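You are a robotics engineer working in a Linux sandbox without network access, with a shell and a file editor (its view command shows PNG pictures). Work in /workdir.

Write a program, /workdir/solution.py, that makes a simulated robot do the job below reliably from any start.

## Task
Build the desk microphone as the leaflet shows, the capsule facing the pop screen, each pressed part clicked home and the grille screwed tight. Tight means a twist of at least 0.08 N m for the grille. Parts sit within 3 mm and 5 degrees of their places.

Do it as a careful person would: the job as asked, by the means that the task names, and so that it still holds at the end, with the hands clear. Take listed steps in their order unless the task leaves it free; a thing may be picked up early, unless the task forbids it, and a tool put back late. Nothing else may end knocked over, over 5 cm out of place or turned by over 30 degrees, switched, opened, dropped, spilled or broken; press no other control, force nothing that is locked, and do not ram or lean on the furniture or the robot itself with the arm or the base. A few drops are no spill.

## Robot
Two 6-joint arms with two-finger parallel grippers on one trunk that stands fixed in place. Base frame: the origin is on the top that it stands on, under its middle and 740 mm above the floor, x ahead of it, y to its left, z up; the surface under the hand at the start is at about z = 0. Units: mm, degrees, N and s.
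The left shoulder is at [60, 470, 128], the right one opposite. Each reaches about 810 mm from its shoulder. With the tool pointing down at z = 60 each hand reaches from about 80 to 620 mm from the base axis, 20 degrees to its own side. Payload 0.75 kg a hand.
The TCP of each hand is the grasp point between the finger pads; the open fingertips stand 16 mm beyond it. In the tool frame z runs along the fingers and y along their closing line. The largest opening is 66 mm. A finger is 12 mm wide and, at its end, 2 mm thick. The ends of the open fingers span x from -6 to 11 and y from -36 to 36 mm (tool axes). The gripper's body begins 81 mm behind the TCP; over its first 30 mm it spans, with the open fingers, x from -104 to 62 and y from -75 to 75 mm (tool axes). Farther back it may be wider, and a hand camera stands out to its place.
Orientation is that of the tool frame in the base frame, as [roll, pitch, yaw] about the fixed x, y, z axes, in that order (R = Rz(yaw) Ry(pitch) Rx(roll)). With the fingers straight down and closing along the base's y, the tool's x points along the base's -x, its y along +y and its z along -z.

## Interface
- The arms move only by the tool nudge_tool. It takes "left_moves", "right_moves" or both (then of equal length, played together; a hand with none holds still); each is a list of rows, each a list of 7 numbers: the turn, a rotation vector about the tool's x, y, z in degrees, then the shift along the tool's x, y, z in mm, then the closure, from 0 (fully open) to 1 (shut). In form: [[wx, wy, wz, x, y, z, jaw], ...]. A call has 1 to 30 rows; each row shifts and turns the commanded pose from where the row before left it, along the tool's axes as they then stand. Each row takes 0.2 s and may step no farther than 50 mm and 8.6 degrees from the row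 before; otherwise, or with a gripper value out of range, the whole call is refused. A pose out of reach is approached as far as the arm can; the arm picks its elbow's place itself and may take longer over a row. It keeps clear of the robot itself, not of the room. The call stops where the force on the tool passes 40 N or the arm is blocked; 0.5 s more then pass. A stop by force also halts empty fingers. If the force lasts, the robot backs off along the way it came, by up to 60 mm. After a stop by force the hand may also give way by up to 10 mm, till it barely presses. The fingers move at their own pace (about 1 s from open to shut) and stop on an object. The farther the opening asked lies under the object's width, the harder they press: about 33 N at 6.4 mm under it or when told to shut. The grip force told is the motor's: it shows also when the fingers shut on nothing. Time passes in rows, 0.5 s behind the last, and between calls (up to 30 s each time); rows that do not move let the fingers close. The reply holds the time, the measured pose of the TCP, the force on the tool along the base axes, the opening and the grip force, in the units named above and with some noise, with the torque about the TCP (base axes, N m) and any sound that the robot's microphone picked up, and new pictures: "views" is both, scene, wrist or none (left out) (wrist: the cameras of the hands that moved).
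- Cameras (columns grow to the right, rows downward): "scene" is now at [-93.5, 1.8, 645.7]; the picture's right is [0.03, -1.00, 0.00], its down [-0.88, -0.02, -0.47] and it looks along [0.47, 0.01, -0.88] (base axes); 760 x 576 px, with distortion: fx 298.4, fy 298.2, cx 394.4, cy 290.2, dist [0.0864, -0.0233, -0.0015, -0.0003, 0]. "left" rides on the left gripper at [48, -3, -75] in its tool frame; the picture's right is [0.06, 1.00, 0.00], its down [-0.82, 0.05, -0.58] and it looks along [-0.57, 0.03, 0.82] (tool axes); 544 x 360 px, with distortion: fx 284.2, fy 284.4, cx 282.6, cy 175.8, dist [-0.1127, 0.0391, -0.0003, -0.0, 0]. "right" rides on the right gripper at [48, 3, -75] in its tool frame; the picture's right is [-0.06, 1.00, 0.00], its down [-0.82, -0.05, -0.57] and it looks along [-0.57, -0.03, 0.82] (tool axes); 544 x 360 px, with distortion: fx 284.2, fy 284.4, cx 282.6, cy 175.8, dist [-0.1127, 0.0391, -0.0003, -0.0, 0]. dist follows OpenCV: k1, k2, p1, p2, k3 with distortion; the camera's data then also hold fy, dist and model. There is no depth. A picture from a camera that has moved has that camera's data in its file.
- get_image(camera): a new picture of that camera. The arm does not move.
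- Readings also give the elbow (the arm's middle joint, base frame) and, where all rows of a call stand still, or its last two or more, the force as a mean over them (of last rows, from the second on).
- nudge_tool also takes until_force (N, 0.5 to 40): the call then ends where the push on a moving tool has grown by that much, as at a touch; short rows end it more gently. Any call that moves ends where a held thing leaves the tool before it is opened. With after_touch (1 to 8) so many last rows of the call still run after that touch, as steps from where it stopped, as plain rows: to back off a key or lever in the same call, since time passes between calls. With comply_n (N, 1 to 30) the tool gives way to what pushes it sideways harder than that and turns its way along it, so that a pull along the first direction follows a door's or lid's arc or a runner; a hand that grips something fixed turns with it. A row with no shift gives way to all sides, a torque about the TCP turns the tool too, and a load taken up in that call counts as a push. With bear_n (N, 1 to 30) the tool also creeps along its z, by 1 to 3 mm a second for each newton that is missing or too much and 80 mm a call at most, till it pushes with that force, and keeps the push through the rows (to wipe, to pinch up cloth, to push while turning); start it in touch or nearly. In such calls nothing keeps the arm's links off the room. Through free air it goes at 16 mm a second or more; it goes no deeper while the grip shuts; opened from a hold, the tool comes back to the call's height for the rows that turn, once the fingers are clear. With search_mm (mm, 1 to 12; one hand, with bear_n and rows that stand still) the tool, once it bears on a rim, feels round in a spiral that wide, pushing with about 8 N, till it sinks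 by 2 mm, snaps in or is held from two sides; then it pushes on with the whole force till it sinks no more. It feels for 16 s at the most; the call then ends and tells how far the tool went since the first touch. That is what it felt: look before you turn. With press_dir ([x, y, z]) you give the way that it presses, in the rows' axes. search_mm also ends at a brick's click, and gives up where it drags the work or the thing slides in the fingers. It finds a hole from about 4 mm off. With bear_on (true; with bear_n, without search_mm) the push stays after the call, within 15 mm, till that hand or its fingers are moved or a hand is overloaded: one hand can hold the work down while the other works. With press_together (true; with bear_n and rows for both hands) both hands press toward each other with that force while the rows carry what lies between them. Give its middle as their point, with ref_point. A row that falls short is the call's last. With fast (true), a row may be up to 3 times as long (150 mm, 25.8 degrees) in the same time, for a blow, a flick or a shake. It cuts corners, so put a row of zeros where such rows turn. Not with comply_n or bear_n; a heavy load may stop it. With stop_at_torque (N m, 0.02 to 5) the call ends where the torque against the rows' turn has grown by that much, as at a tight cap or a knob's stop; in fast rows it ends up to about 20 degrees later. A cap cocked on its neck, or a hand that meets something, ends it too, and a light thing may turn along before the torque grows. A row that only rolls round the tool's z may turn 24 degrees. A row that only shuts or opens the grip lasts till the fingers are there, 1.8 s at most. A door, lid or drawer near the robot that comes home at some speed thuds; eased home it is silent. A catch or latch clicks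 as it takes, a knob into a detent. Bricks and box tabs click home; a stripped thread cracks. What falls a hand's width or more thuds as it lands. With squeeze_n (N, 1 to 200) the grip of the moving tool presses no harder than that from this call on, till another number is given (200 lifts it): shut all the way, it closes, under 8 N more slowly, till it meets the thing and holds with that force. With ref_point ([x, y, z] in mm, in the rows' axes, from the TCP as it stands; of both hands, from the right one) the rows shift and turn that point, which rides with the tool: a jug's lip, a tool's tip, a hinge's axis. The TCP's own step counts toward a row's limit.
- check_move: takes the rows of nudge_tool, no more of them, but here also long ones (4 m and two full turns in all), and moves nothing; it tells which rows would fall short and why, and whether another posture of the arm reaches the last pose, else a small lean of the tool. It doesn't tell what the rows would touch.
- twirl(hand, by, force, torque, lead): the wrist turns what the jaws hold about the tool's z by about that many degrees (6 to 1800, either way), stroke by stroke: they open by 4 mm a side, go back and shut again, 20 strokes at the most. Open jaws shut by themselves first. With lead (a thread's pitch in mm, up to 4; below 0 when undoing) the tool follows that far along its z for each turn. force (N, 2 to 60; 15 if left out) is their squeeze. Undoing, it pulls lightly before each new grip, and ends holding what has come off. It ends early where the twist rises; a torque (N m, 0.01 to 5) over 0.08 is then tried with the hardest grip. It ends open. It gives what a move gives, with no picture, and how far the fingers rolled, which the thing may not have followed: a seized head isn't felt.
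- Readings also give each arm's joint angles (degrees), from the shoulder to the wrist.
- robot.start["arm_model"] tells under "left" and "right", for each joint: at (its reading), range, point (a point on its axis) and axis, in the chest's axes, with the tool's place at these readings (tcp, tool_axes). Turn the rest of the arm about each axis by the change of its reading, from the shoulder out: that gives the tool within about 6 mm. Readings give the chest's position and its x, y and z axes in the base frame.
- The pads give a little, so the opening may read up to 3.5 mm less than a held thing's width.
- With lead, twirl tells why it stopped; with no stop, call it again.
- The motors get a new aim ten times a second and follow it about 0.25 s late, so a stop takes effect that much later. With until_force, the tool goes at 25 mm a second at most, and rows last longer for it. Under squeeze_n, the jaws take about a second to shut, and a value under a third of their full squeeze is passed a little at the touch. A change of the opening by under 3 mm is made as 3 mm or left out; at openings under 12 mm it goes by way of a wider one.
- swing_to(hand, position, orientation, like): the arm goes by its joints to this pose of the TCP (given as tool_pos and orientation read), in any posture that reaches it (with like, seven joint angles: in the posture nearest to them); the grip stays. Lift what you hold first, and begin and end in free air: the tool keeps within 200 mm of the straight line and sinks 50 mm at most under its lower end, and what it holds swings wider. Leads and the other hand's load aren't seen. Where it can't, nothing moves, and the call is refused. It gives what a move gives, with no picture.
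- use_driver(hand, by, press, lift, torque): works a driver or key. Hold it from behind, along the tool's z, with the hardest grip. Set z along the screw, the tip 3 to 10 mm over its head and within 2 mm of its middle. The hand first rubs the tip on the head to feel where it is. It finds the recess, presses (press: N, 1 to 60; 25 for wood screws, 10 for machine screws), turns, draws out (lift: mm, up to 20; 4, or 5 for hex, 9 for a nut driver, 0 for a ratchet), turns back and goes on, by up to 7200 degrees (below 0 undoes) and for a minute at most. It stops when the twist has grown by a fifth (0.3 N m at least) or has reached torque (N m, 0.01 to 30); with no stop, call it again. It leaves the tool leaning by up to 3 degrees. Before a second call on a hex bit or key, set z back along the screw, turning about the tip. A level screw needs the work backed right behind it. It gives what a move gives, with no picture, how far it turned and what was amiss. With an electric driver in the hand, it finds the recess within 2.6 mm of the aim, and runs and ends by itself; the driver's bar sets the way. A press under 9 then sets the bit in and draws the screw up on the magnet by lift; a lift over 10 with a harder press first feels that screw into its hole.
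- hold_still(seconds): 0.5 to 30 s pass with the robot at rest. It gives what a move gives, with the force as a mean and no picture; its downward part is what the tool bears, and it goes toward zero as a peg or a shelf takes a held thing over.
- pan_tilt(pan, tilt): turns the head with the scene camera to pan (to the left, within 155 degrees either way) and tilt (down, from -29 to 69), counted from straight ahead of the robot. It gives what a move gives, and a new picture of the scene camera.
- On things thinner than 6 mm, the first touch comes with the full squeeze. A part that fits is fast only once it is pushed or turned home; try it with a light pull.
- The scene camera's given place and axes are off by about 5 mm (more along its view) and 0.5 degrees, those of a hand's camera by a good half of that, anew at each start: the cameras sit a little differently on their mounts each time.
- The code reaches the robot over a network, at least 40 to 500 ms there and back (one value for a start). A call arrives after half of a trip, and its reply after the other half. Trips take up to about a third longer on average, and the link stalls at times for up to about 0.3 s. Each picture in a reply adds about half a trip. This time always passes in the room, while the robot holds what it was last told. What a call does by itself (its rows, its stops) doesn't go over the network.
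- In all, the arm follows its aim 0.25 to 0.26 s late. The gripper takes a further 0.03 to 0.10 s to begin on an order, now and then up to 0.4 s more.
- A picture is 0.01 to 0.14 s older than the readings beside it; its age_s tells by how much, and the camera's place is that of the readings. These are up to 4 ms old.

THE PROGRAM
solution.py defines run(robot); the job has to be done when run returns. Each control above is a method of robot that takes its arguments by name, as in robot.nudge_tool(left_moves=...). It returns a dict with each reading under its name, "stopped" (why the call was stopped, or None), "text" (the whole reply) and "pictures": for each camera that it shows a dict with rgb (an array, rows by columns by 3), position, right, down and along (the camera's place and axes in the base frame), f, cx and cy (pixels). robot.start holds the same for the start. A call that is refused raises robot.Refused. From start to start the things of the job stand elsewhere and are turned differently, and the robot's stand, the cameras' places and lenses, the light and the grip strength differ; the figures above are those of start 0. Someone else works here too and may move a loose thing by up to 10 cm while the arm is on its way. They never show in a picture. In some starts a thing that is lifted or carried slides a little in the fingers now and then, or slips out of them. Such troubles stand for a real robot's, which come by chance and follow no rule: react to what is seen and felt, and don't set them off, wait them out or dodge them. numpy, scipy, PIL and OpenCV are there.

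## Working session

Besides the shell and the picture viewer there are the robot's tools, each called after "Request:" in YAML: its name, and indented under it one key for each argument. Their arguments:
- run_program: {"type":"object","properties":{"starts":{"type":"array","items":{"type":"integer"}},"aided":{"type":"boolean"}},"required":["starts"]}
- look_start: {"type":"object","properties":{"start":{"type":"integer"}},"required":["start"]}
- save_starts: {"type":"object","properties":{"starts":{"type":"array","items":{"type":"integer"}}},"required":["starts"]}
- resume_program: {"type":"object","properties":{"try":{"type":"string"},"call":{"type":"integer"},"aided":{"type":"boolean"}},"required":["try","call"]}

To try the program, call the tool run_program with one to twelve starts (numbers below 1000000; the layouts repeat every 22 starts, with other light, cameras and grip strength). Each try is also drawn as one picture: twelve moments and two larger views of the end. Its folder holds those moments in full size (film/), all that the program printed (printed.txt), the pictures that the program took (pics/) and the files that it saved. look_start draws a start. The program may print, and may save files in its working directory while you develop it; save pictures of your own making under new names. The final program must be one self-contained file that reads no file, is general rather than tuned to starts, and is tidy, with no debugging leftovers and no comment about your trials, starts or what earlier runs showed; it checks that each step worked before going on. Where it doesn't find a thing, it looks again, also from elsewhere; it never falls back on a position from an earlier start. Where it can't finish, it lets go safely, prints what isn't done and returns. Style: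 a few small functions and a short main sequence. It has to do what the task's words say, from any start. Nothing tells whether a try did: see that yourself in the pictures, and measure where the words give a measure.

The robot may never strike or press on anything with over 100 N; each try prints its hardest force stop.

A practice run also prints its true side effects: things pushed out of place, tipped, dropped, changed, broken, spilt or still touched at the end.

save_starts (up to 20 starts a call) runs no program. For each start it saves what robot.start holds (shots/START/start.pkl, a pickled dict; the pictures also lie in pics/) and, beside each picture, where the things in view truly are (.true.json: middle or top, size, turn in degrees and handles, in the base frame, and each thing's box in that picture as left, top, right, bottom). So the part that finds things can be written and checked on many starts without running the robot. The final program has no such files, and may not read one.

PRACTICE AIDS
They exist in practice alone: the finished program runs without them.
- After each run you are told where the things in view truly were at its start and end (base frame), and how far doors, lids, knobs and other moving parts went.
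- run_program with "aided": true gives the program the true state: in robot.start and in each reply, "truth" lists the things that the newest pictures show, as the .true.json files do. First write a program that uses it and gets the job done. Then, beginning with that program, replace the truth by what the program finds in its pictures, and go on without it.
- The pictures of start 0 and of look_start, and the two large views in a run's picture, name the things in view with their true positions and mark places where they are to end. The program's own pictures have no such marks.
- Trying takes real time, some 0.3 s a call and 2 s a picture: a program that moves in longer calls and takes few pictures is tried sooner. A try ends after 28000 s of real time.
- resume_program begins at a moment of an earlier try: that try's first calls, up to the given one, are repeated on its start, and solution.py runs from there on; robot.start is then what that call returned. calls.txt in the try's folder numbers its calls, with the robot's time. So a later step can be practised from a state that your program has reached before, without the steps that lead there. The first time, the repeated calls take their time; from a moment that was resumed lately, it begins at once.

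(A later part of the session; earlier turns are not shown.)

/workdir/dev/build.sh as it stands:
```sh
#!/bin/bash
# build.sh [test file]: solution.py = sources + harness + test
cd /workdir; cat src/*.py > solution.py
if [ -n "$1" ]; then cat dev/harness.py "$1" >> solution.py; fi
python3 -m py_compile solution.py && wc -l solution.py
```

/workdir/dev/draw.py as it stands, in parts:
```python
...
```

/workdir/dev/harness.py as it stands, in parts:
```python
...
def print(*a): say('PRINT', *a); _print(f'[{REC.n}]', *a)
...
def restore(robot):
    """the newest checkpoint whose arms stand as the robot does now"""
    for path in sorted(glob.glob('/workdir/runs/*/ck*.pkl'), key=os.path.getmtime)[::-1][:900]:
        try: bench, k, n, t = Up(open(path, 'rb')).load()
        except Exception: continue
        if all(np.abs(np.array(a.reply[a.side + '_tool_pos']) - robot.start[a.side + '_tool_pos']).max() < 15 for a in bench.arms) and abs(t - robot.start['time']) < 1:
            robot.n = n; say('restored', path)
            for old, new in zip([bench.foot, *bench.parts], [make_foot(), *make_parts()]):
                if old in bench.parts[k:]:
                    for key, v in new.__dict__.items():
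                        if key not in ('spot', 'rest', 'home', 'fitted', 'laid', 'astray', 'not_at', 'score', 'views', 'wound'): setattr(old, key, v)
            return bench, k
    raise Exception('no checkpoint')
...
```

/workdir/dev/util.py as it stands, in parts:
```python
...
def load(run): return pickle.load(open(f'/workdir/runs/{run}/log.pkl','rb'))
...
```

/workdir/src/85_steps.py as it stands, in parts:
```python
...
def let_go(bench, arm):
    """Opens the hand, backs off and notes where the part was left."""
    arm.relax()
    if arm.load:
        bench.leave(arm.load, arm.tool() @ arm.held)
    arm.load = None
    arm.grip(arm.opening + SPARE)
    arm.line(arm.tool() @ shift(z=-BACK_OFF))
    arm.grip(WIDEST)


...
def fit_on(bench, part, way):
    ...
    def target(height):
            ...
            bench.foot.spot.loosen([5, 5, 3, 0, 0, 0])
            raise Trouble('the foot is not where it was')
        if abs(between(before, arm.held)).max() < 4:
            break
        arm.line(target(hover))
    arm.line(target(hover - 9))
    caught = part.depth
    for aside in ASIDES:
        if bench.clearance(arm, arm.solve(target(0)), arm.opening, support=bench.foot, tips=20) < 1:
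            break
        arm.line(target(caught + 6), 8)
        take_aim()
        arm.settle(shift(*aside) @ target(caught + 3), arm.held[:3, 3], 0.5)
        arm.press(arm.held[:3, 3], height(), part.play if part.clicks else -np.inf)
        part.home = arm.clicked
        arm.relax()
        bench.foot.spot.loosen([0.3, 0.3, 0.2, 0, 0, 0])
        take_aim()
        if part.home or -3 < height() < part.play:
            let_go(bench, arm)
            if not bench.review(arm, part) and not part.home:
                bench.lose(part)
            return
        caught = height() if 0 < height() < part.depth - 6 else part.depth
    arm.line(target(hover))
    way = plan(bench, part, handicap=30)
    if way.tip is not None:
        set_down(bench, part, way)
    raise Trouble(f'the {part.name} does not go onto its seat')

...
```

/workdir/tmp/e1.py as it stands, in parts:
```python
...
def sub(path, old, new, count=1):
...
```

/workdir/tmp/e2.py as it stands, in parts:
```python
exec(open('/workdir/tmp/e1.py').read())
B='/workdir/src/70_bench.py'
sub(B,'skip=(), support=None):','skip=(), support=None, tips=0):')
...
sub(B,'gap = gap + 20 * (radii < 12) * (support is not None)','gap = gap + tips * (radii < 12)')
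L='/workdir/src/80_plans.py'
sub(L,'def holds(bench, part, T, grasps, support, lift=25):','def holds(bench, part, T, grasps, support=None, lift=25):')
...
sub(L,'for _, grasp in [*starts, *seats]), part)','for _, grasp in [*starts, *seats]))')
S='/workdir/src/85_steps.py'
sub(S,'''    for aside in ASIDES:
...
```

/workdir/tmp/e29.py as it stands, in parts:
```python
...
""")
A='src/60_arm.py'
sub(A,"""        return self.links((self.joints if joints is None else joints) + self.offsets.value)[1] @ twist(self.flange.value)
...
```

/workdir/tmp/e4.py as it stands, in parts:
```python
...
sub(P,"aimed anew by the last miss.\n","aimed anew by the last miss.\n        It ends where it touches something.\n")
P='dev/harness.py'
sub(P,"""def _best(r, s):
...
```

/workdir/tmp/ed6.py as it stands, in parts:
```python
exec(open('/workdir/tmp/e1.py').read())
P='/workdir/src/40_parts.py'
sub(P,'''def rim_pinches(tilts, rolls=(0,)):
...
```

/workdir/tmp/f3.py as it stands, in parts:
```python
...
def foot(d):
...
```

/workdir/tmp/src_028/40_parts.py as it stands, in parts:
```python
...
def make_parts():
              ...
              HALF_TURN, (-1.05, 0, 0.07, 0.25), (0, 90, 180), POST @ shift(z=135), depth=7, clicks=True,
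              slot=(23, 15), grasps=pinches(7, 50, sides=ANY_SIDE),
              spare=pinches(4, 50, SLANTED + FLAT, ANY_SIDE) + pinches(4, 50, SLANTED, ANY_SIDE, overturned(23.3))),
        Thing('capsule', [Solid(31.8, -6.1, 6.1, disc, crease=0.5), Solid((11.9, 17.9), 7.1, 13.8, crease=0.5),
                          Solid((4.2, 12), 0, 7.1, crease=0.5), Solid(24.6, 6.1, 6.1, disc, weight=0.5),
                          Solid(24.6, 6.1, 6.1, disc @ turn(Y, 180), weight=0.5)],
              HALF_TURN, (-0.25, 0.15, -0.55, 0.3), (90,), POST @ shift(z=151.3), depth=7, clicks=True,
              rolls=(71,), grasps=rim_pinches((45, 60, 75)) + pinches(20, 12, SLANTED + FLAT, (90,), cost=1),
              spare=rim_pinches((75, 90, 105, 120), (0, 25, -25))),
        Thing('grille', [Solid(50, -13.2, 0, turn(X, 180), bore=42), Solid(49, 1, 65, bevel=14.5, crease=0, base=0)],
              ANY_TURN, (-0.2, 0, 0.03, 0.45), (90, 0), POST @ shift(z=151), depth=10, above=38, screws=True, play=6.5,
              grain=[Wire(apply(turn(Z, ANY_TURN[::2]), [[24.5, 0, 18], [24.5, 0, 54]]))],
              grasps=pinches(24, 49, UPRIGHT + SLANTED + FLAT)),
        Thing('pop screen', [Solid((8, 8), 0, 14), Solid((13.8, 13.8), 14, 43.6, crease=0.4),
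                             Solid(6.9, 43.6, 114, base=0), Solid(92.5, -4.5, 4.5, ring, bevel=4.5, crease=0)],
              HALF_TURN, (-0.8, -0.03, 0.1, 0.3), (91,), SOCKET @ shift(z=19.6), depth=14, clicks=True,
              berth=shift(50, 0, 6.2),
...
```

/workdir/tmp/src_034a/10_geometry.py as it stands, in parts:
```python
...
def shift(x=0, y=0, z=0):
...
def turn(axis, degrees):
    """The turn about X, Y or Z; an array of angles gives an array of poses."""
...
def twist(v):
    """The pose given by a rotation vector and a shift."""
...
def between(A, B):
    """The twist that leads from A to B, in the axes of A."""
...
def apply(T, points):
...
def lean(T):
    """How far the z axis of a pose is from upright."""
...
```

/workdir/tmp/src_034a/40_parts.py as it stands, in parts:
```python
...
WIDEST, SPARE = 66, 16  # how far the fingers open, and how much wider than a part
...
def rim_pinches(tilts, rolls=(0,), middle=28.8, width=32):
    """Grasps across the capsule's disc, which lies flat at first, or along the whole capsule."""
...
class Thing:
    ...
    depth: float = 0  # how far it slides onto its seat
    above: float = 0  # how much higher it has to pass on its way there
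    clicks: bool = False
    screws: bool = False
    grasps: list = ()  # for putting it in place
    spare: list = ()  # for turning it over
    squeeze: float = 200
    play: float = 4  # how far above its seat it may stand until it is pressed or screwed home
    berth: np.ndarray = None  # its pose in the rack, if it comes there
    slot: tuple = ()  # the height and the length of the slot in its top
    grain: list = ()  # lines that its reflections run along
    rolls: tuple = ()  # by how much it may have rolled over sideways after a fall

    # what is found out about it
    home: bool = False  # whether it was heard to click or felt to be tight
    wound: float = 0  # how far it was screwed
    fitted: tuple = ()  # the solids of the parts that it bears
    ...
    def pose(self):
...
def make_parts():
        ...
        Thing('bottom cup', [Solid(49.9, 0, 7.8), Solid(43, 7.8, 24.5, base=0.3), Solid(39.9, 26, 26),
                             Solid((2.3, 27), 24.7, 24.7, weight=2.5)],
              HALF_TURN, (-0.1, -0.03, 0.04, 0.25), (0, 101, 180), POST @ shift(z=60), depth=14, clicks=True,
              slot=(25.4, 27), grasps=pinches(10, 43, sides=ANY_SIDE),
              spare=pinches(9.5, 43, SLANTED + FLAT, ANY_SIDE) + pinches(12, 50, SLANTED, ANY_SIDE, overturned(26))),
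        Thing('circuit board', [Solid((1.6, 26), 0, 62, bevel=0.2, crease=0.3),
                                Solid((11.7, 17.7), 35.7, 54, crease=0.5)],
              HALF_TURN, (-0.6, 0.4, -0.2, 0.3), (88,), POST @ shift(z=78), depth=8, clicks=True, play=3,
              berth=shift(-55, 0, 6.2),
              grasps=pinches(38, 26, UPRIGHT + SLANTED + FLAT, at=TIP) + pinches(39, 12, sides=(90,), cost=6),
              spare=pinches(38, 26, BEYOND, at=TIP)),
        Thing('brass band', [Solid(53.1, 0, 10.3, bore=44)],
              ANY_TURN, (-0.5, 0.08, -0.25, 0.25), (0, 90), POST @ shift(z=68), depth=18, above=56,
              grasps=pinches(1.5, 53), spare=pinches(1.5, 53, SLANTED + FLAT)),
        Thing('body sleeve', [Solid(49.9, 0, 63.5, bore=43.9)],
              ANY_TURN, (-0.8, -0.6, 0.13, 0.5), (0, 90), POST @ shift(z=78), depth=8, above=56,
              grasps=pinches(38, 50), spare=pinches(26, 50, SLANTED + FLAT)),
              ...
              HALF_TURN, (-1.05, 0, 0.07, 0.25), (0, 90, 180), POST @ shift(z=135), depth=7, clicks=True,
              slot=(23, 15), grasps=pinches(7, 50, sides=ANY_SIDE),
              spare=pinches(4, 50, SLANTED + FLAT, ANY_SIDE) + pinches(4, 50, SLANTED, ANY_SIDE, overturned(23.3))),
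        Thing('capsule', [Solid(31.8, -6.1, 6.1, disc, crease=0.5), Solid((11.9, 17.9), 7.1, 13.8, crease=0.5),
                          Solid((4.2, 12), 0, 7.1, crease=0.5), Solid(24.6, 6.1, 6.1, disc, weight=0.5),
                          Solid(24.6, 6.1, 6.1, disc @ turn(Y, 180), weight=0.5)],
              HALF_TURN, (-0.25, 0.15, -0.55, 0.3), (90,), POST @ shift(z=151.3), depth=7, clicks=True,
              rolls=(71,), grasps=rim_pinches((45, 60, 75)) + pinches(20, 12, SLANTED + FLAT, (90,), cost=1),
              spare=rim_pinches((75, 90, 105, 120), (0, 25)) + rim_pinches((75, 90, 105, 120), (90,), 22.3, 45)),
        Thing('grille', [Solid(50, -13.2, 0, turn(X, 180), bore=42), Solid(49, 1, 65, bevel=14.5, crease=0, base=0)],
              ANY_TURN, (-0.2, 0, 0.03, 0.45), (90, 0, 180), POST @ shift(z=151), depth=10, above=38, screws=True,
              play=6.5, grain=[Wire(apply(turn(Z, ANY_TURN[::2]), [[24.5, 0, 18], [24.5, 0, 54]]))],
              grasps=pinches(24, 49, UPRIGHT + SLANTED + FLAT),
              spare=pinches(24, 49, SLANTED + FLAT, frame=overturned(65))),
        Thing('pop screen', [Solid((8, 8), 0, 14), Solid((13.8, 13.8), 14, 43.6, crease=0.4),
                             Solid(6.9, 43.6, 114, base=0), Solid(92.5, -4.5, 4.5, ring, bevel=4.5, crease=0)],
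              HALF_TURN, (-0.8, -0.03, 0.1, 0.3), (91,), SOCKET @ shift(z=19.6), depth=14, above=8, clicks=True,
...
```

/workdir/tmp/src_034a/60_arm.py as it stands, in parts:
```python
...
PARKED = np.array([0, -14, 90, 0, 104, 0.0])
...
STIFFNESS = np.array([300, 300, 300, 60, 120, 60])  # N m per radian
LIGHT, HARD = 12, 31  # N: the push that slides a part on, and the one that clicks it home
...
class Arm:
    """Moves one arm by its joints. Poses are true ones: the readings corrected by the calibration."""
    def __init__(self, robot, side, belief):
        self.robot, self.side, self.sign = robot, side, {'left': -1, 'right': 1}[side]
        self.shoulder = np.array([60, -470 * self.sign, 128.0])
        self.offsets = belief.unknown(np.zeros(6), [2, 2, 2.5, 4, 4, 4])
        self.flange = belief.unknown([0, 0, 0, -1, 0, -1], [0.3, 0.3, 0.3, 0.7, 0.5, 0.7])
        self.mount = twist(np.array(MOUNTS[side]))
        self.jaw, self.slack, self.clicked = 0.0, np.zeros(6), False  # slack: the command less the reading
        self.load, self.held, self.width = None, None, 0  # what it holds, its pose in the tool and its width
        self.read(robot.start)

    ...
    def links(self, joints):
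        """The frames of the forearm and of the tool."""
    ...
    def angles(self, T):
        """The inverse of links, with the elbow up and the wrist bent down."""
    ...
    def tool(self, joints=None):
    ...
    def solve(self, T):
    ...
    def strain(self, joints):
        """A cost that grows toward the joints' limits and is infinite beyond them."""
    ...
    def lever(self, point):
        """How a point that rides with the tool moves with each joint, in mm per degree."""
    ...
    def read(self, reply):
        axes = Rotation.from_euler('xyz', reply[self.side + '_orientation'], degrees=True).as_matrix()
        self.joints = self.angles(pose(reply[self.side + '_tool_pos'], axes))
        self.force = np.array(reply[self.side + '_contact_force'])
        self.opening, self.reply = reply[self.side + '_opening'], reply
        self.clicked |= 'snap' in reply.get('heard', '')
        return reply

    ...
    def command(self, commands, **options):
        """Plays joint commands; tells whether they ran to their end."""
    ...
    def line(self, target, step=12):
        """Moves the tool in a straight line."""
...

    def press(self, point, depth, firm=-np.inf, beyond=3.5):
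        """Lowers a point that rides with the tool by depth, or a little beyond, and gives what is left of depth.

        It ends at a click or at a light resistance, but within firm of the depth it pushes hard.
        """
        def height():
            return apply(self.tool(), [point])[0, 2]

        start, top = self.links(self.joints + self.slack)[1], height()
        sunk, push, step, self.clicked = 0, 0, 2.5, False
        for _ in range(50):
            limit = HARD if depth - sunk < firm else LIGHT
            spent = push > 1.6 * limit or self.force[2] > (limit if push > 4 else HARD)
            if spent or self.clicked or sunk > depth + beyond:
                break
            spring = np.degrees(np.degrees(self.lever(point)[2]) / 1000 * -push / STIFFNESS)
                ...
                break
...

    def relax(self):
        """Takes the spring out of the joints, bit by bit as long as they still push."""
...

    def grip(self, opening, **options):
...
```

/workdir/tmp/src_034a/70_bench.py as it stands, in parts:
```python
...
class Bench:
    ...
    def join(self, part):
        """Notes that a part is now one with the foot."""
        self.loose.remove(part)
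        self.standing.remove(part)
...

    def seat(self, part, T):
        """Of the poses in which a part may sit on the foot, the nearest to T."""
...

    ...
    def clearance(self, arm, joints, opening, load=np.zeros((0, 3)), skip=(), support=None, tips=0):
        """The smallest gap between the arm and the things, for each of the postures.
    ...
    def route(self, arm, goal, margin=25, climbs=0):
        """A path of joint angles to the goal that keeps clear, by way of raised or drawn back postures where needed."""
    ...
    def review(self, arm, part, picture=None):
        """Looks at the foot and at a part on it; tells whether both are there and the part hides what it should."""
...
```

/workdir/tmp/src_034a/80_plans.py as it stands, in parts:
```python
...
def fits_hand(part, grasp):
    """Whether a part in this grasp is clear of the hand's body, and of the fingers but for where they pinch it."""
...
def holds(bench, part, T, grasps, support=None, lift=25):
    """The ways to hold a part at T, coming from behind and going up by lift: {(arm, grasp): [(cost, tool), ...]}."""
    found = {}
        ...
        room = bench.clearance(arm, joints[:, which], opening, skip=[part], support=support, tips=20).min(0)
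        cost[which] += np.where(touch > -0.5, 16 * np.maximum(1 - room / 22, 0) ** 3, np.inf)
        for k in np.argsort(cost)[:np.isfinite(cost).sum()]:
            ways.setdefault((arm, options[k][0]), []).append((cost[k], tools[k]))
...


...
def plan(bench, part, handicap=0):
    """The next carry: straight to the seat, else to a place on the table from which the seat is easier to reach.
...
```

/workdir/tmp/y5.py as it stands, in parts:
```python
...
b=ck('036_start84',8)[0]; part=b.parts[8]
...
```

```bash
cd /workdir && python3 - <<'E'
exec(open('/workdir/tmp/e1.py').read())
A='src/60_arm.py'
sub(A,"""        self.jaw, self.slack, self.clicked = 0.0, np.zeros(6), False  # slack: the command less the reading
""","""        self.jaw, self.slack = 0.0, np.zeros(6)  # slack: the command less the reading
        self.clicks = 0  # the fits that it heard snap home, less those that popped out again
""")
sub(A,"""        self.clicked |= 'snap' in reply.get('heard', '')
""","""        self.clicks += reply.get('heard', '').count('snap') - reply.get('heard', '').count('pop')
""")
old=open(A).read(); i=old.index("    def press(self"); j=old.index("    def relax(self")
new='''    def press(self, point, depth, firm=-np.inf, wiggle=0):
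        """Lowers a point that rides with the tool by depth, or a little beyond.

        It ends at a click or at a light resistance, after turning by wiggle either way.
        Within firm of the depth it pushes hard.
        """
        def height():
            return apply(self.tool(), [point])[0, 2]

        start, top, clicks = self.links(self.joints + self.slack)[1], height(), self.clicks
        sunk, push, step, turns = 0, 0, 2.5, [-2 * wiggle, wiggle] if wiggle else []
        for _ in range(50):
            limit = HARD if depth - sunk < firm else LIGHT
            spent = push > 1.6 * limit or self.force[2] > (limit if push > 4 else HARD)
            if self.clicks > clicks or sunk > depth + 3.5 or (spent and not (turns and limit == LIGHT)):
                break
            if spent:
                start, push = start @ pose(point) @ twist([*turns.pop() * start[2, :3], 0, 0, 0]) @ pose(-point), push - 4
            spring = np.degrees(np.degrees(self.lever(point)[2]) / 1000 * -push / STIFFNESS)
            if not self.command([self.angles(shift(z=-sunk - step) @ start) + spring]):
                break
            gained = top - height() - sunk
            sunk += gained
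            push = push + 4 if gained < 0.35 * step else max(push - 2.5 * max(gained - step, 0), 0)
            step = np.clip(min(1.5 * gained, (depth - sunk) / 2), 2, 7)

'''
open(A,'w').write(old[:i]+new+old[j:])
P='src/40_parts.py'
sub(P,"""    berth: np.ndarray = None""","""    wiggle: float = 0  # by how much it is turned to and fro where it catches
    berth: np.ndarray = None""")
sub(P,"""              berth=shift(-55, 0, 6.2),""","""              wiggle=2, berth=shift(-55, 0, 6.2),""")
sub(P,"""              spare=rim_pinches((75, 90, 105, 120), (0, 25)) + rim_pinches((75, 90, 105, 120), (90,), 22.3, 45)),""",
"""              spare=rim_pinches((75, 90, 105, 120, 135), (0, 25, -25))
              + rim_pinches((90, 98, 106, 120), (90, -90), 22.3, 45)),""")
B='src/70_bench.py'
sub(B,'''        """Notes that a part is now one with the foot."""
''','''        """Notes that a part is now one with the foot; where it has a slot, the next part has to be turned like it."""
        if part.slot:
            askew = between(self.foot.pose() @ self.seat(part, part.pose()), part.pose())[2].clip(-3, 3)
            for each in self.parts[self.parts.index(part):][:2]:
                each.seat = each.seat @ turn(Z, askew)
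        for arm in self.arms:
            arm.clicks *= not part.clicks
''')
sub(B,'''    def seat(self, part, T):''','''    def clicked(self):
        """Whether one more fit is home than when the last part that clicks was joined."""
        return sum(arm.clicks for arm in self.arms) > 0

    def seat(self, part, T):''')
S='src/85_steps.py'
sub(S,"""        if bench.clearance(arm, arm.solve(target(0)), arm.opening, support=bench.foot, tips=20) < 1:
            break
""","""        joints = arm.solve(target(0))
        if arm.strain(joints) == np.inf or bench.clearance(arm, joints, arm.opening, support=bench.foot, tips=20) < 1:
            break
""")
sub(S,"""        arm.press(arm.held[:3, 3], height(), part.play if part.clicks else -np.inf)
        part.home = arm.clicked
        arm.relax()
""","""        arm.press(arm.held[:3, 3], height(), part.play if part.clicks else -np.inf, part.wiggle)
        arm.relax()
""")
sub(S,"""        if part.home or -3 < height() < part.play:
            let_go(bench, arm)
            if not bench.review(arm, part) and not part.home:
""","""        if (part.clicks and bench.clicked()) or -3 < height() < part.play:
            let_go(bench, arm)
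            part.home = part.clicks and bench.clicked()
            if not bench.review(arm, part) and not part.home:
""")
sub(S,"""    part.home = arm.clicked
    arm.relax()
    arm.line(shift(z=20) @ arm.tool())
    arm.grip(WIDEST)
""","""    arm.relax()
    arm.line(shift(z=20) @ arm.tool())
    arm.grip(WIDEST)
    part.home = bench.clicked()
""")
H='dev/harness.py'
sub(H,"'views', 'wound'): setattr(old, key, v)\n","'views', 'wound', 'seat'): setattr(old, key, v)\n            for a in bench.arms: a.__dict__.setdefault('clicks', 0)\n")
E
grep -n "clicked\|\.press(" src/*.py; grep -h "snap, snap" -r runs/*/dev.txt -l; python3 - <<'E'
import pickle
C=pickle.load(open('/workdir/runs/036_start84/calls.pkl','rb'))
print([(i,r['heard']) for i,(n,k,r) in enumerate(C) if r.get('heard')], {n for n,k,r in C if 'heard' in r})
E
```

```text
src/70_bench.py:71:    def clicked(self):
src/85_steps.py:43:            arm.press(PAD, 25)
src/85_steps.py:82:    arm.press(arm.held[:3, 3], 4)
src/85_steps.py:125:        arm.press(arm.held[:3, 3], height(), part.play if part.clicks else -np.inf, part.wiggle)
src/85_steps.py:129:        if (part.clicks and bench.clicked()) or -3 < height() < part.play:
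src/85_steps.py:131:            part.home = part.clicks and bench.clicked()
src/85_steps.py:164:    arm.press(END, 3 + part.play / 2, np.inf)
src/85_steps.py:168:    part.home = bench.clicked()
runs/015_start2/dev.txt
runs/028_start20/dev.txt
[(85, 'snap'), (298, 'snap'), (354, 'snap'), (510, 'snap'), (511, 'pop')] {'nudge_tool'}
```

```bash
cd /workdir && echo "UPTO = 1" > dev/t7.py && dev/build.sh dev/t7.py && awk 'length>120' src/*.py; timeout 500 python3 - <<'E'
exec(open('/workdir/tmp/y5.py').read().split("for i,g in enumerate(G)")[0])
import time
t=time.time()
H=holds(b,part,part.pose(),G,b.rack)
for (a,g),l in sorted(H.items(),key=lambda x:x[1][0][0]):
    c,tool=l[0]; print(round(c,1),a.side,g.width,f'tilt {lean(tool@turn(X,180)):.0f}',a.solve(tool).round())
permitted=lambda b,a,t: True
w=plan(b,part); print(w.cost,w.grasp.width,w.arm.solve(w.start).round(),time.time()-t)
E
```

```text
1941 solution.py
                start, push = start @ pose(point) @ twist([*turns.pop() * start[2, :3], 0, 0, 0]) @ pose(-point), push - 4
[[  -0.     -0.79   -0.61  195.57]
 [   0.     -0.61    0.79 -422.82]
 [  -1.      0.      0.      6.15]
 [   0.      0.      0.      1.  ]] [ 180.4  -403.15    6.15] [ 0.91  0.51 -0.73 -2.4   0.91  0.74]
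58 62
5.0 right 45 tilt 0 [ 27. -26. 160.   2.  45. -10.]
5.0 right 45 tilt 0 [ 27. -26. 160.   2.  45. -10.]
10.2 right 32 tilt 30 [  5.  -4. 149.  20.  62.  20.]
18.3 right 32 tilt 30 [   5.   -6.  149.   21.   62. -159.]
16.09327353236223 45 [ 27. -26. 160.   2.  45. -10.] 4.427985429763794
```

Request:
resume_program:
  try: "036_start74"
  call: 254
  aided: true

```text
start 74: the program ran to its end; ended at 542 s after 72 calls; force stops 0; side effects: none; picture: runs/037_start74/film.png
truly, at the start (base frame, mm): microphone foot middle [117.0, 129.0, 37.0], turned 8.0 degrees; stem tube middle [261.0, 130.0, 15.0], turned 100.0 degrees; rubber damper middle [-24.0, 243.0, 6.0], turned -54.0 degrees; brass band middle [90.0, 335.0, 5.0], turned 152.0 degrees; body sleeve middle [172.0, -13.0, 32.0], turned 25.0 degrees; gain knob middle [-26.0, -321.0, 9.0], turned 171.0 degrees; bottom cup middle [210.0, 365.0, 13.0], turned -121.0 degrees; circuit board middle [110.0, -114.0, 37.0], turned -103.0 degrees; capsule deck middle [-19.0, -114.0, 12.0], turned -116.0 degrees; capsule middle [248.0, -103.0, 6.0], turned -5.0 degrees; grille middle [146.0, -329.0, 25.0], turned -118.0 degrees; pop screen middle [86.0, -216.0, 109.0], turned -103.0 degrees; microphone leaflet middle [454.0, 76.0, 133.0], turned -87.0 degrees
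truly, at the end (base frame, mm): microphone foot middle [117.0, 129.0, 37.0], turned 8.0 degrees; brass band middle [90.0, 335.0, 5.0], turned 152.0 degrees; body sleeve middle [172.0, -13.0, 32.0], turned 25.0 degrees; gain knob middle [109.0, 96.0, 29.0], turned 112.0 degrees; bottom cup middle [152.0, 134.0, 73.0], turned -174.0 degrees; circuit board middle [152.0, 134.0, 109.0], turned -175.0 degrees; capsule deck middle [-19.0, -114.0, 12.0], turned -116.0 degrees; capsule middle [248.0, -103.0, 6.0], turned -5.0 degrees; grille middle [146.0, -329.0, 25.0], turned -118.0 degrees; pop screen middle [86.0, -214.0, 109.0], turned -103.0 degrees
calls 326 time 542.2 cpu 13
```

```bash
cd /workdir; grep "press \|SOUND\|seated" runs/037_start74/dev.txt | cut -c1-130; cat > tmp/y7.py <<'E'
exec(open('/workdir/tmp/y5.py').read().split("for i,g in enumerate(G)")[0])
for i,g in enumerate(G):
  for tool in part.pose()@turn(Z,part.turns)@g.pose:
    if tool[2,2]<-0.2:
        J=arm.solve(np.array([tool,tool@shift(z=-45),shift(z=25)@tool]))
        touch=b.clearance(arm,J,g.opening,skip=[part]); 
        if touch.min()>-9: print(i,g.width,f'tilt {lean(tool@turn(X,180)):.0f}',J[0].round(),arm.strain(J).round(1),touch.round(1))
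print([ (g.width, g.pose[:3,2].round(2)) for g in part.spare if not fits_hand(part,g)])
E
python3 tmp/y7.py
```

```text
[283 479]     press 10.4
[284 480]       press off [ 0.21 -0.3   8.9 ] rot [-0.  0. -0.] F [1.  0.2 1.1] op 24.9
[285 481]       press off [0.02 0.36 7.61] rot [-0.  -0.1 -0. ] F [-1.2 -0.6  1.4] op 24.9
[286 482]       press off [0.12 0.36 7.31] rot [-0.1 -0.1 -0.1] F [2.3 1.5 7.4] op 24.9
[287 483]       press off [0.13 0.21 7.24] rot [-0.2 -0.3 -0.4] F [ 2.2 -0.3 14.4] op 24.9
[288 484]       press off [ 0.33 -0.    7.24] rot [-0.8 -0.2 -1.9] F [ 3.3  0.6 16.9] op 24.9
[289 484]       press off [-0.68 -0.15  7.17] rot [-0.1 -0.5  1.2] F [ 0.8 -0.2 10.5] op 24.9
[290 485]       press off [-0.69 -0.21  7.24] rot [ 0.  -0.3  1.5] F [ 1.2  0.7 14.4] op 24.9
[304 512]     press 11.4
[305 513]       press off [-0.19  0.39  9.22] rot [-0.  0. -0.] F [ 0.2 -1.   2.3] op 24.9
[306 514]       press off [0.12 0.7  6.4 ] rot [-0.   0.1 -0. ] F [ 0.1 -1.   1.5] op 24.9
[307 515]       press off [0.34 0.48 5.91] rot [-0.1  0.  -0. ] F [1.  1.7 8.5] op 24.9
[308 516]       press off [0.21 0.31 5.76] rot [-0.3 -0.4  0.2] F [ 1.   1.1 13.6] op 24.9
[309 517]       press off [-0.18  0.16  5.49] rot [-0.7 -0.6 -0.7] F [ 0.9  3.2 16.5] op 24.9
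[310 518]       press off [0.18 0.62 0.82] rot [ 0.3 -0.2  0.9] F [-0.9 -1.   4.8] op 24.9
[311 519]       press off [0.18 0.6  0.82] rot [ 0.4 -0.3  1.1] F [-0.3  2.3  7. ] op 24.9
[312 520]       press off [0.18 0.51 0.72] rot [ 0.4 -0.3  1.1] F [ 0.4 -0.4 11.6] op 24.9
[313 521]       press off [0.08 0.58 0.63] rot [ 0.4 -0.4  1.1] F [ 1.1 -0.5 14.7] op 24.9
[314 522]       press off [0.1  0.49 0.54] rot [ 0.3 -0.4  1.2] F [ 2.  -0.9 21.5] op 24.9
[315 523]    SOUND snap
[315 523]       press off [ 0.5   0.11 -0.58] rot [ 0.4 -0.3  1.3] F [ 0.5 -3.8 18. ] op 24.9 heard: snap
[324 535]    seated True home True [-0.04  0.79 -2.15 -1.36 -0.06 -0.08]
[[  -0.     -0.79   -0.61  195.57]
 [   0.     -0.61    0.79 -422.82]
 [  -1.      0.      0.      6.15]
 [   0.      0.      0.      1.  ]] [ 180.4  -403.15    6.15] [ 0.91  0.51 -0.73 -2.4   0.91  0.74]
58 62
30 32 tilt 15 [ 14. -17. 155.  15.  53.  33.] [0.2 0.1 0.1] [-8.6 10.  -5.3]
36 32 tilt 30 [  5.  -4. 149.  20.  62.  20.] [0.1 0.1 0.1] [ 1.3 21.7  3.1]
39 32 tilt 30 [   5.   -6.  149.   21.   62. -159.] [1.7 1.5 1.3] [-0.3 19.2 -0. ]
42 45 tilt 0 [ 27. -26. 160.   2.  45. -10.] [0.6 0.1 0.3] [2.5 8.7 8.7]
43 45 tilt 0 [ 27. -26. 160.   2.  45. -10.] [0.6 0.1 0.3] [2.5 8.7 8.7]
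46 45 tilt 8 [ 29. -19. 155.   1.  51.  -8.] [0.1 0.  0. ] [ 2.1 -3.7  1.9]
50 45 tilt 16 [ 30. -12. 151.   0.  56.  -6.] [0. 0. 0.] [ 1.7 -3.2  2.6]
54 45 tilt 30 [ 31.   0. 143.  -1.  66.  -4.] [0. 0. 0.] [-3.2 -3.5  3.6]
57 45 tilt 30 [ 31.  -1. 144.  -1.  67. 176.] [inf inf inf] [1.3 0.9 8.7]
[(32, array([-0.71, -0.3 ,  0.64])), (32, array([ 0.71, -0.3 ,  0.64])), (32, array([-0.71,  0.3 ,  0.64])), (32, array([0.71, 0.3 , 0.64]))]
```

```bash
cd /workdir && python3 - <<'E'
exec(open('/workdir/tmp/e1.py').read())
sub('src/80_plans.py',"""        cost[which] += np.where(touch > -0.5, 16 * np.maximum(1 - room / 22, 0) ** 3, np.inf)
""","""        cost[which] += 16 * np.maximum(1 - room / 22, 0) ** 3 + np.select([touch < -5, touch < -0.5], [np.inf, 15])
""")
sub('src/60_arm.py',"""                start, push = start @ pose(point) @ twist([*turns.pop() * start[2, :3], 0, 0, 0]) @ pose(-point), push - 4
""","""                start = start @ pose(point) @ twist([*turns.pop() * start[2, :3], 0, 0, 0]) @ pose(-point)
                push -= 4
""")
sub('src/40_parts.py',"rim_pinches((75, 90, 105, 120, 135), (0, 25, -25))","rim_pinches((75, 90, 105, 120), (0, 25, -25))")
E
timeout 500 python3 - <<'E'
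exec(open('/workdir/tmp/y5.py').read().split("for i,g in enumerate(G)")[0])
import time
t=time.time()
H=holds(b,part,part.pose(),G,b.rack)
for (a,g),l in sorted(H.items(),key=lambda x:x[1][0][0]):
    c,tool=l[0]; print(round(c,1),a.side,g.width,f'tilt {lean(tool@turn(X,180)):.0f}',a.solve(tool).round())
permitted=lambda b,a,t: not(a.solve(t)[2]>159 or abs(a.solve(t)[0]-5)<2)
Arm.barred=lambda s,p: []
w=plan(b,part); print(w.cost,w.grasp.width,w.arm.solve(w.start).round(),w.tip,time.time()-t)
a=w.arm; a.joints=PARKED.copy(); P=b.route(a,a.solve(w.start@shift(z=-45))); print(P.round(), b.clearance(a,P,66).round())
E
(python3 tmp/r1.py > tmp/r1_new2.txt 2>&1; diff tmp/r1_new.txt tmp/r1_new2.txt)
```

```text
[[  -0.     -0.79   -0.61  195.57]
 [   0.     -0.61    0.79 -422.82]
 [  -1.      0.      0.      6.15]
 [   0.      0.      0.      1.  ]] [ 180.4  -403.15    6.15] [ 0.91  0.51 -0.73 -2.4   0.91  0.74]
56 56
5.0 right 45 tilt 0 [ 27. -26. 160.   2.  45. -10.]
5.0 right 45 tilt 0 [ 27. -26. 160.   2.  45. -10.]
10.2 right 32 tilt 30 [  5.  -4. 149.  20.  62.  20.]
18.3 right 32 tilt 30 [   5.   -6.  149.   21.   62. -159.]
39.0 right 45 tilt 16 [ 30. -12. 151.   0.  56.  -6.]
39.8 right 45 tilt 30 [ 31.   0. 143.  -1.  66.  -4.]
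40.6 right 45 tilt 8 [ 29. -19. 155.   1.  51.  -8.]
50.07564074176642 45 [ 30. -12. 151.   0.  56.  -6.] 90 5.532780408859253
[[  0. -16.  98.   0.  99.   0.]
 [  0. -19. 105.   0.  94.   0.]
 [  4. -19. 110.   0.  91.  -1.]
 [  8. -19. 115.   0.  87.  -2.]
 [ 11. -18. 120.   0.  84.  -2.]
 [ 15. -18. 125.   0.  81.  -3.]
 [ 19. -18. 130.   0.  78.  -4.]
 [ 23. -18. 135.   0.  74.  -5.]
 [ 27. -17. 139.   0.  71.  -5.]
 [ 30. -17. 144.   0.  68.  -6.]] [162. 146. 118.  91.  67.  37.  14.  12.  16.  -3.]
1,23c1,8
< 0 0 0 0 0 1r26 0 0 1 2 5 1r14
< 1 0 0 1 0 2r26 0 0 1 3 4 1r14
< 2 0 1 1 4 0r26 1 1 0 3 6 6r7
< 3 0 1 1 1 0r26 1 1 0 9 4 5r7
< 4 1 0 0 0 8r12 0 0 1 6>1 4 13r14>5l14
< 5 1 0 0 1 0r26 0 1 0 9>4 5 7r7
< 6 0 0 1 1 1l26 1 1 1 4 4 1l14
< 7 0 0 0 1 0r26 0 0 0 6>2 6 4r7
< 8 1 0 0 0 2l26 1 0 8 6>1 5 5l7
< 9 0 0 0 0 0r26 0 0 1 7>3 5 6r7
< 10 2 1 0 0 1l26 1 0 1 6 5 6l7
< 11 0 1 1 1 0r26 1 1 1 8 4 7r7
< 12 0 0 0 0 1r26 0 0 1 2 5 6r7
< 13 1 0 1 0 0r26 0 0 0 2 4 14r7
< 14 0 0 0 0 1r26 0 0 1 7 5 10r7
< 15 0 0 0 0 0r26 0 0 1 4 4 17r7
< 16 0 0 0 0 0r26 0 1 0 7>3 5 8r7
< 17 0 0 0 0 1r26 0 0 1 7>2 5 3r14
< 18 0 0 0 0 0r26 1 1 1 15>7 4 6r7
< 19 0 0 0 0 1r26 1 1 0 2 5 4r7
< 20 2 1 0 0 0r26 0 1 0 5 5 2r14
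< 21 0 0 0 0 0r26 0 0 1 5 5 4r7
< 329.632567257
---
> Traceback (most recent call last):
>   File "/workdir/tmp/r1.py", line 36, in <module>
>     out.append(s); b.join(part)
>                    ~~~~~~^^^^^^
>   File "/workdir/src/70_bench.py", line 66, in join
>     arm.clicks *= not part.clicks
>     ^^^^^^^^^^
> AttributeError: 'Arm' object has no attribute 'clicks'. Did you mean: 'clicked'?
```

```bash
cd /workdir; ls; ls src dev; wc -l src/*; cat dev/build.sh; cat dev/load.py
```

```text
__pycache__
dev
pics
runs
shots
solution.py
src
start0
tmp
dev:
__pycache__
bias.py
brief.py
build.sh
dims.py
draw.py
ends.py
fits.py
harness.py
kin.py
layouts.pkl
lib0.py
load.py
mock.py
plot.py
presses.py
t1.py
t2.py
t3.py
t4.py
t5.py
t6.py
t7.py
util.py
vis.py
yaws.py

src:
10_geometry.py
20_shapes.py
30_pictures.py
40_parts.py
50_belief.py
60_arm.py
70_bench.py
75_finding.py
80_plans.py
85_steps.py
90_main.py
   84 src/10_geometry.py
  129 src/20_shapes.py
  203 src/30_pictures.py
  198 src/40_parts.py
   57 src/50_belief.py
  233 src/60_arm.py
  215 src/70_bench.py
  254 src/75_finding.py
  133 src/80_plans.py
  197 src/85_steps.py
   83 src/90_main.py
 1786 total
#!/bin/bash
# build.sh [test file]: solution.py = sources + harness + test
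cd /workdir; cat src/*.py > solution.py
if [ -n "$1" ]; then cat dev/harness.py "$1" >> solution.py; fi
python3 -m py_compile solution.py && wc -l solution.py
import sys,glob,pickle; sys.path.insert(0,'/workdir/dev')
from util import *
from mock import Mock
for f in sorted(glob.glob(__import__("os").environ.get("SRC","/workdir/src")+"/*.py")): exec(compile(open(f).read(),f,'exec'))
np.set_printoptions(precision=2, suppress=True, linewidth=200)
from draw import draw
LAY=pickle.load(open('/workdir/dev/layouts.pkl','rb'))
def repic(f):
    c=f['camera']; L=f['lens']
    p=Picture(dict(rgb=cv2.imdecode(f['png'],1),right=c[:3,0],down=c[:3,1],along=c[:3,2],position=c[:3,3],f=L[0,0],fy=L[1,1],cx=L[0,2],cy=L[1,2],dist=f['dist']))
    p.free=np.unpackbits(f['free'])[:p.free.size].reshape(p.free.shape); return p
def recover(f):
    out=[]
    for rnd,half,frame,bore,mark in f['cover']:
        s=object.__new__(Solid); s.round,s.half,s.frame,s.bore,s.mark=rnd,half,frame,bore,mark; out.append(s)
    return out
def fits(*runs): return [f for r in runs for d in glob.glob(f'/workdir/runs/{r}*') for f in pickle.load(open(d+'/fits.pkl','rb'))]
from scipy.spatial import cKDTree
def bundle(make,d,F,fixed=(),its=6,cov=None,show=None):
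    d=np.array(d,float); free=[k for k in range(len(d)) if k not in fixed]
    views=[[repic(f),f['out'][1],f['cov'] if cov is None else cov,f['prior'],recover(f)] for f in F]
    for it in range(its):
        A=np.eye(len(free))*.3; b=np.zeros(len(free)); Q=[]
        sh=make(*d); alt=[make(*(d+1e-3*np.eye(len(d))[k])) for k in free]
        for v in views:
            pic,T,C,P,cv=v
            q,T,_=pic.refine(sh,T,P,C,(4,3,2,1.5,1.2) if it in (0,2) else (2,1.5,1.2),cv); v[1]=T; Q.append(q)
            p,uv,n,w0=pic.trace(sh,T,cv)
            if len(p)<10 or q<.25: continue
            sp=1.5 if it>1 else 3
            off,st=pic.nearest_edges(uv,n,sp); w=w0*st/(1+(off/sp)**2)**2
            J=np.einsum('ni,nij->nj',n,pic.motion(T,p)); D=[]
            for a in alt:
                p2=outline(a,inv(T)[:3,3])[0]; dist,k=cKDTree(p2).query(p)
                D.append(np.where(dist<.005,((pic.project(apply(T,p2[k]))-uv)*n).sum(1)/1e-3,0))
            D=np.array(D).T; Hi=inv(J.T*w@J+4*inv(C)); r=off-J@Hi@(J.T*w@off-4*inv(C)@between(P,T)); D2=D-J@Hi@(J.T*w@D)
            A+=D.T*w@D2; b+=D.T*w@r
        d[free]+=np.linalg.solve(A,b)
    import inspect
    print(', '.join(f'{n}={x:.2f}' for n,x in zip(inspect.signature(make).parameters,d)),'| q',np.mean(Q).round(2),np.min(Q).round(2))
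    return [draw(v[0],[(make(*d),v[1],v[4])],size=330,pad=8) for v in views],d,views
TRUE = {'foot': 'microphone foot', 'rack': 'parts rack', 'leaflet': 'microphone leaflet'}
def usual(th): return shift(z=6.2) if th.name in ('circuit board', 'pop screen') else th.resting(th.tips[0])
def shot(n):
    s=pickle.load(open(f'/workdir/shots/{n}/start.pkl','rb'))
    tr={t['name']:t for t in json.load(open(glob.glob(f'/workdir/shots/{n}/pics/*scene.true.json')[0]))['things']}
    return s,tr
import json,os
def filepic(path):
    d=json.load(open(path+'.json')); d['rgb']=cv2.imread(path+'.png')[...,::-1].copy(); return Picture(d)
class _Up(pickle.Unpickler):
    def persistent_load(s,n): return None if n=='REC' else globals()[n]
def ck(run,k):
    b=_Up(open(glob.glob(f'/workdir/runs/{run}')[0]+f'/ck{k}.pkl','rb')).load()
    for old,new in zip([b[0].foot,b[0].leaflet,b[0].rack,*b[0].parts],[make_foot(),make_leaflet(),make_rack(),*make_parts()]):
        for key,v in new.__dict__.items():
            if key not in ('spot','rest','home','fitted','laid','astray','not_at','score','views','wound'): setattr(old,key,v)
    return b
```

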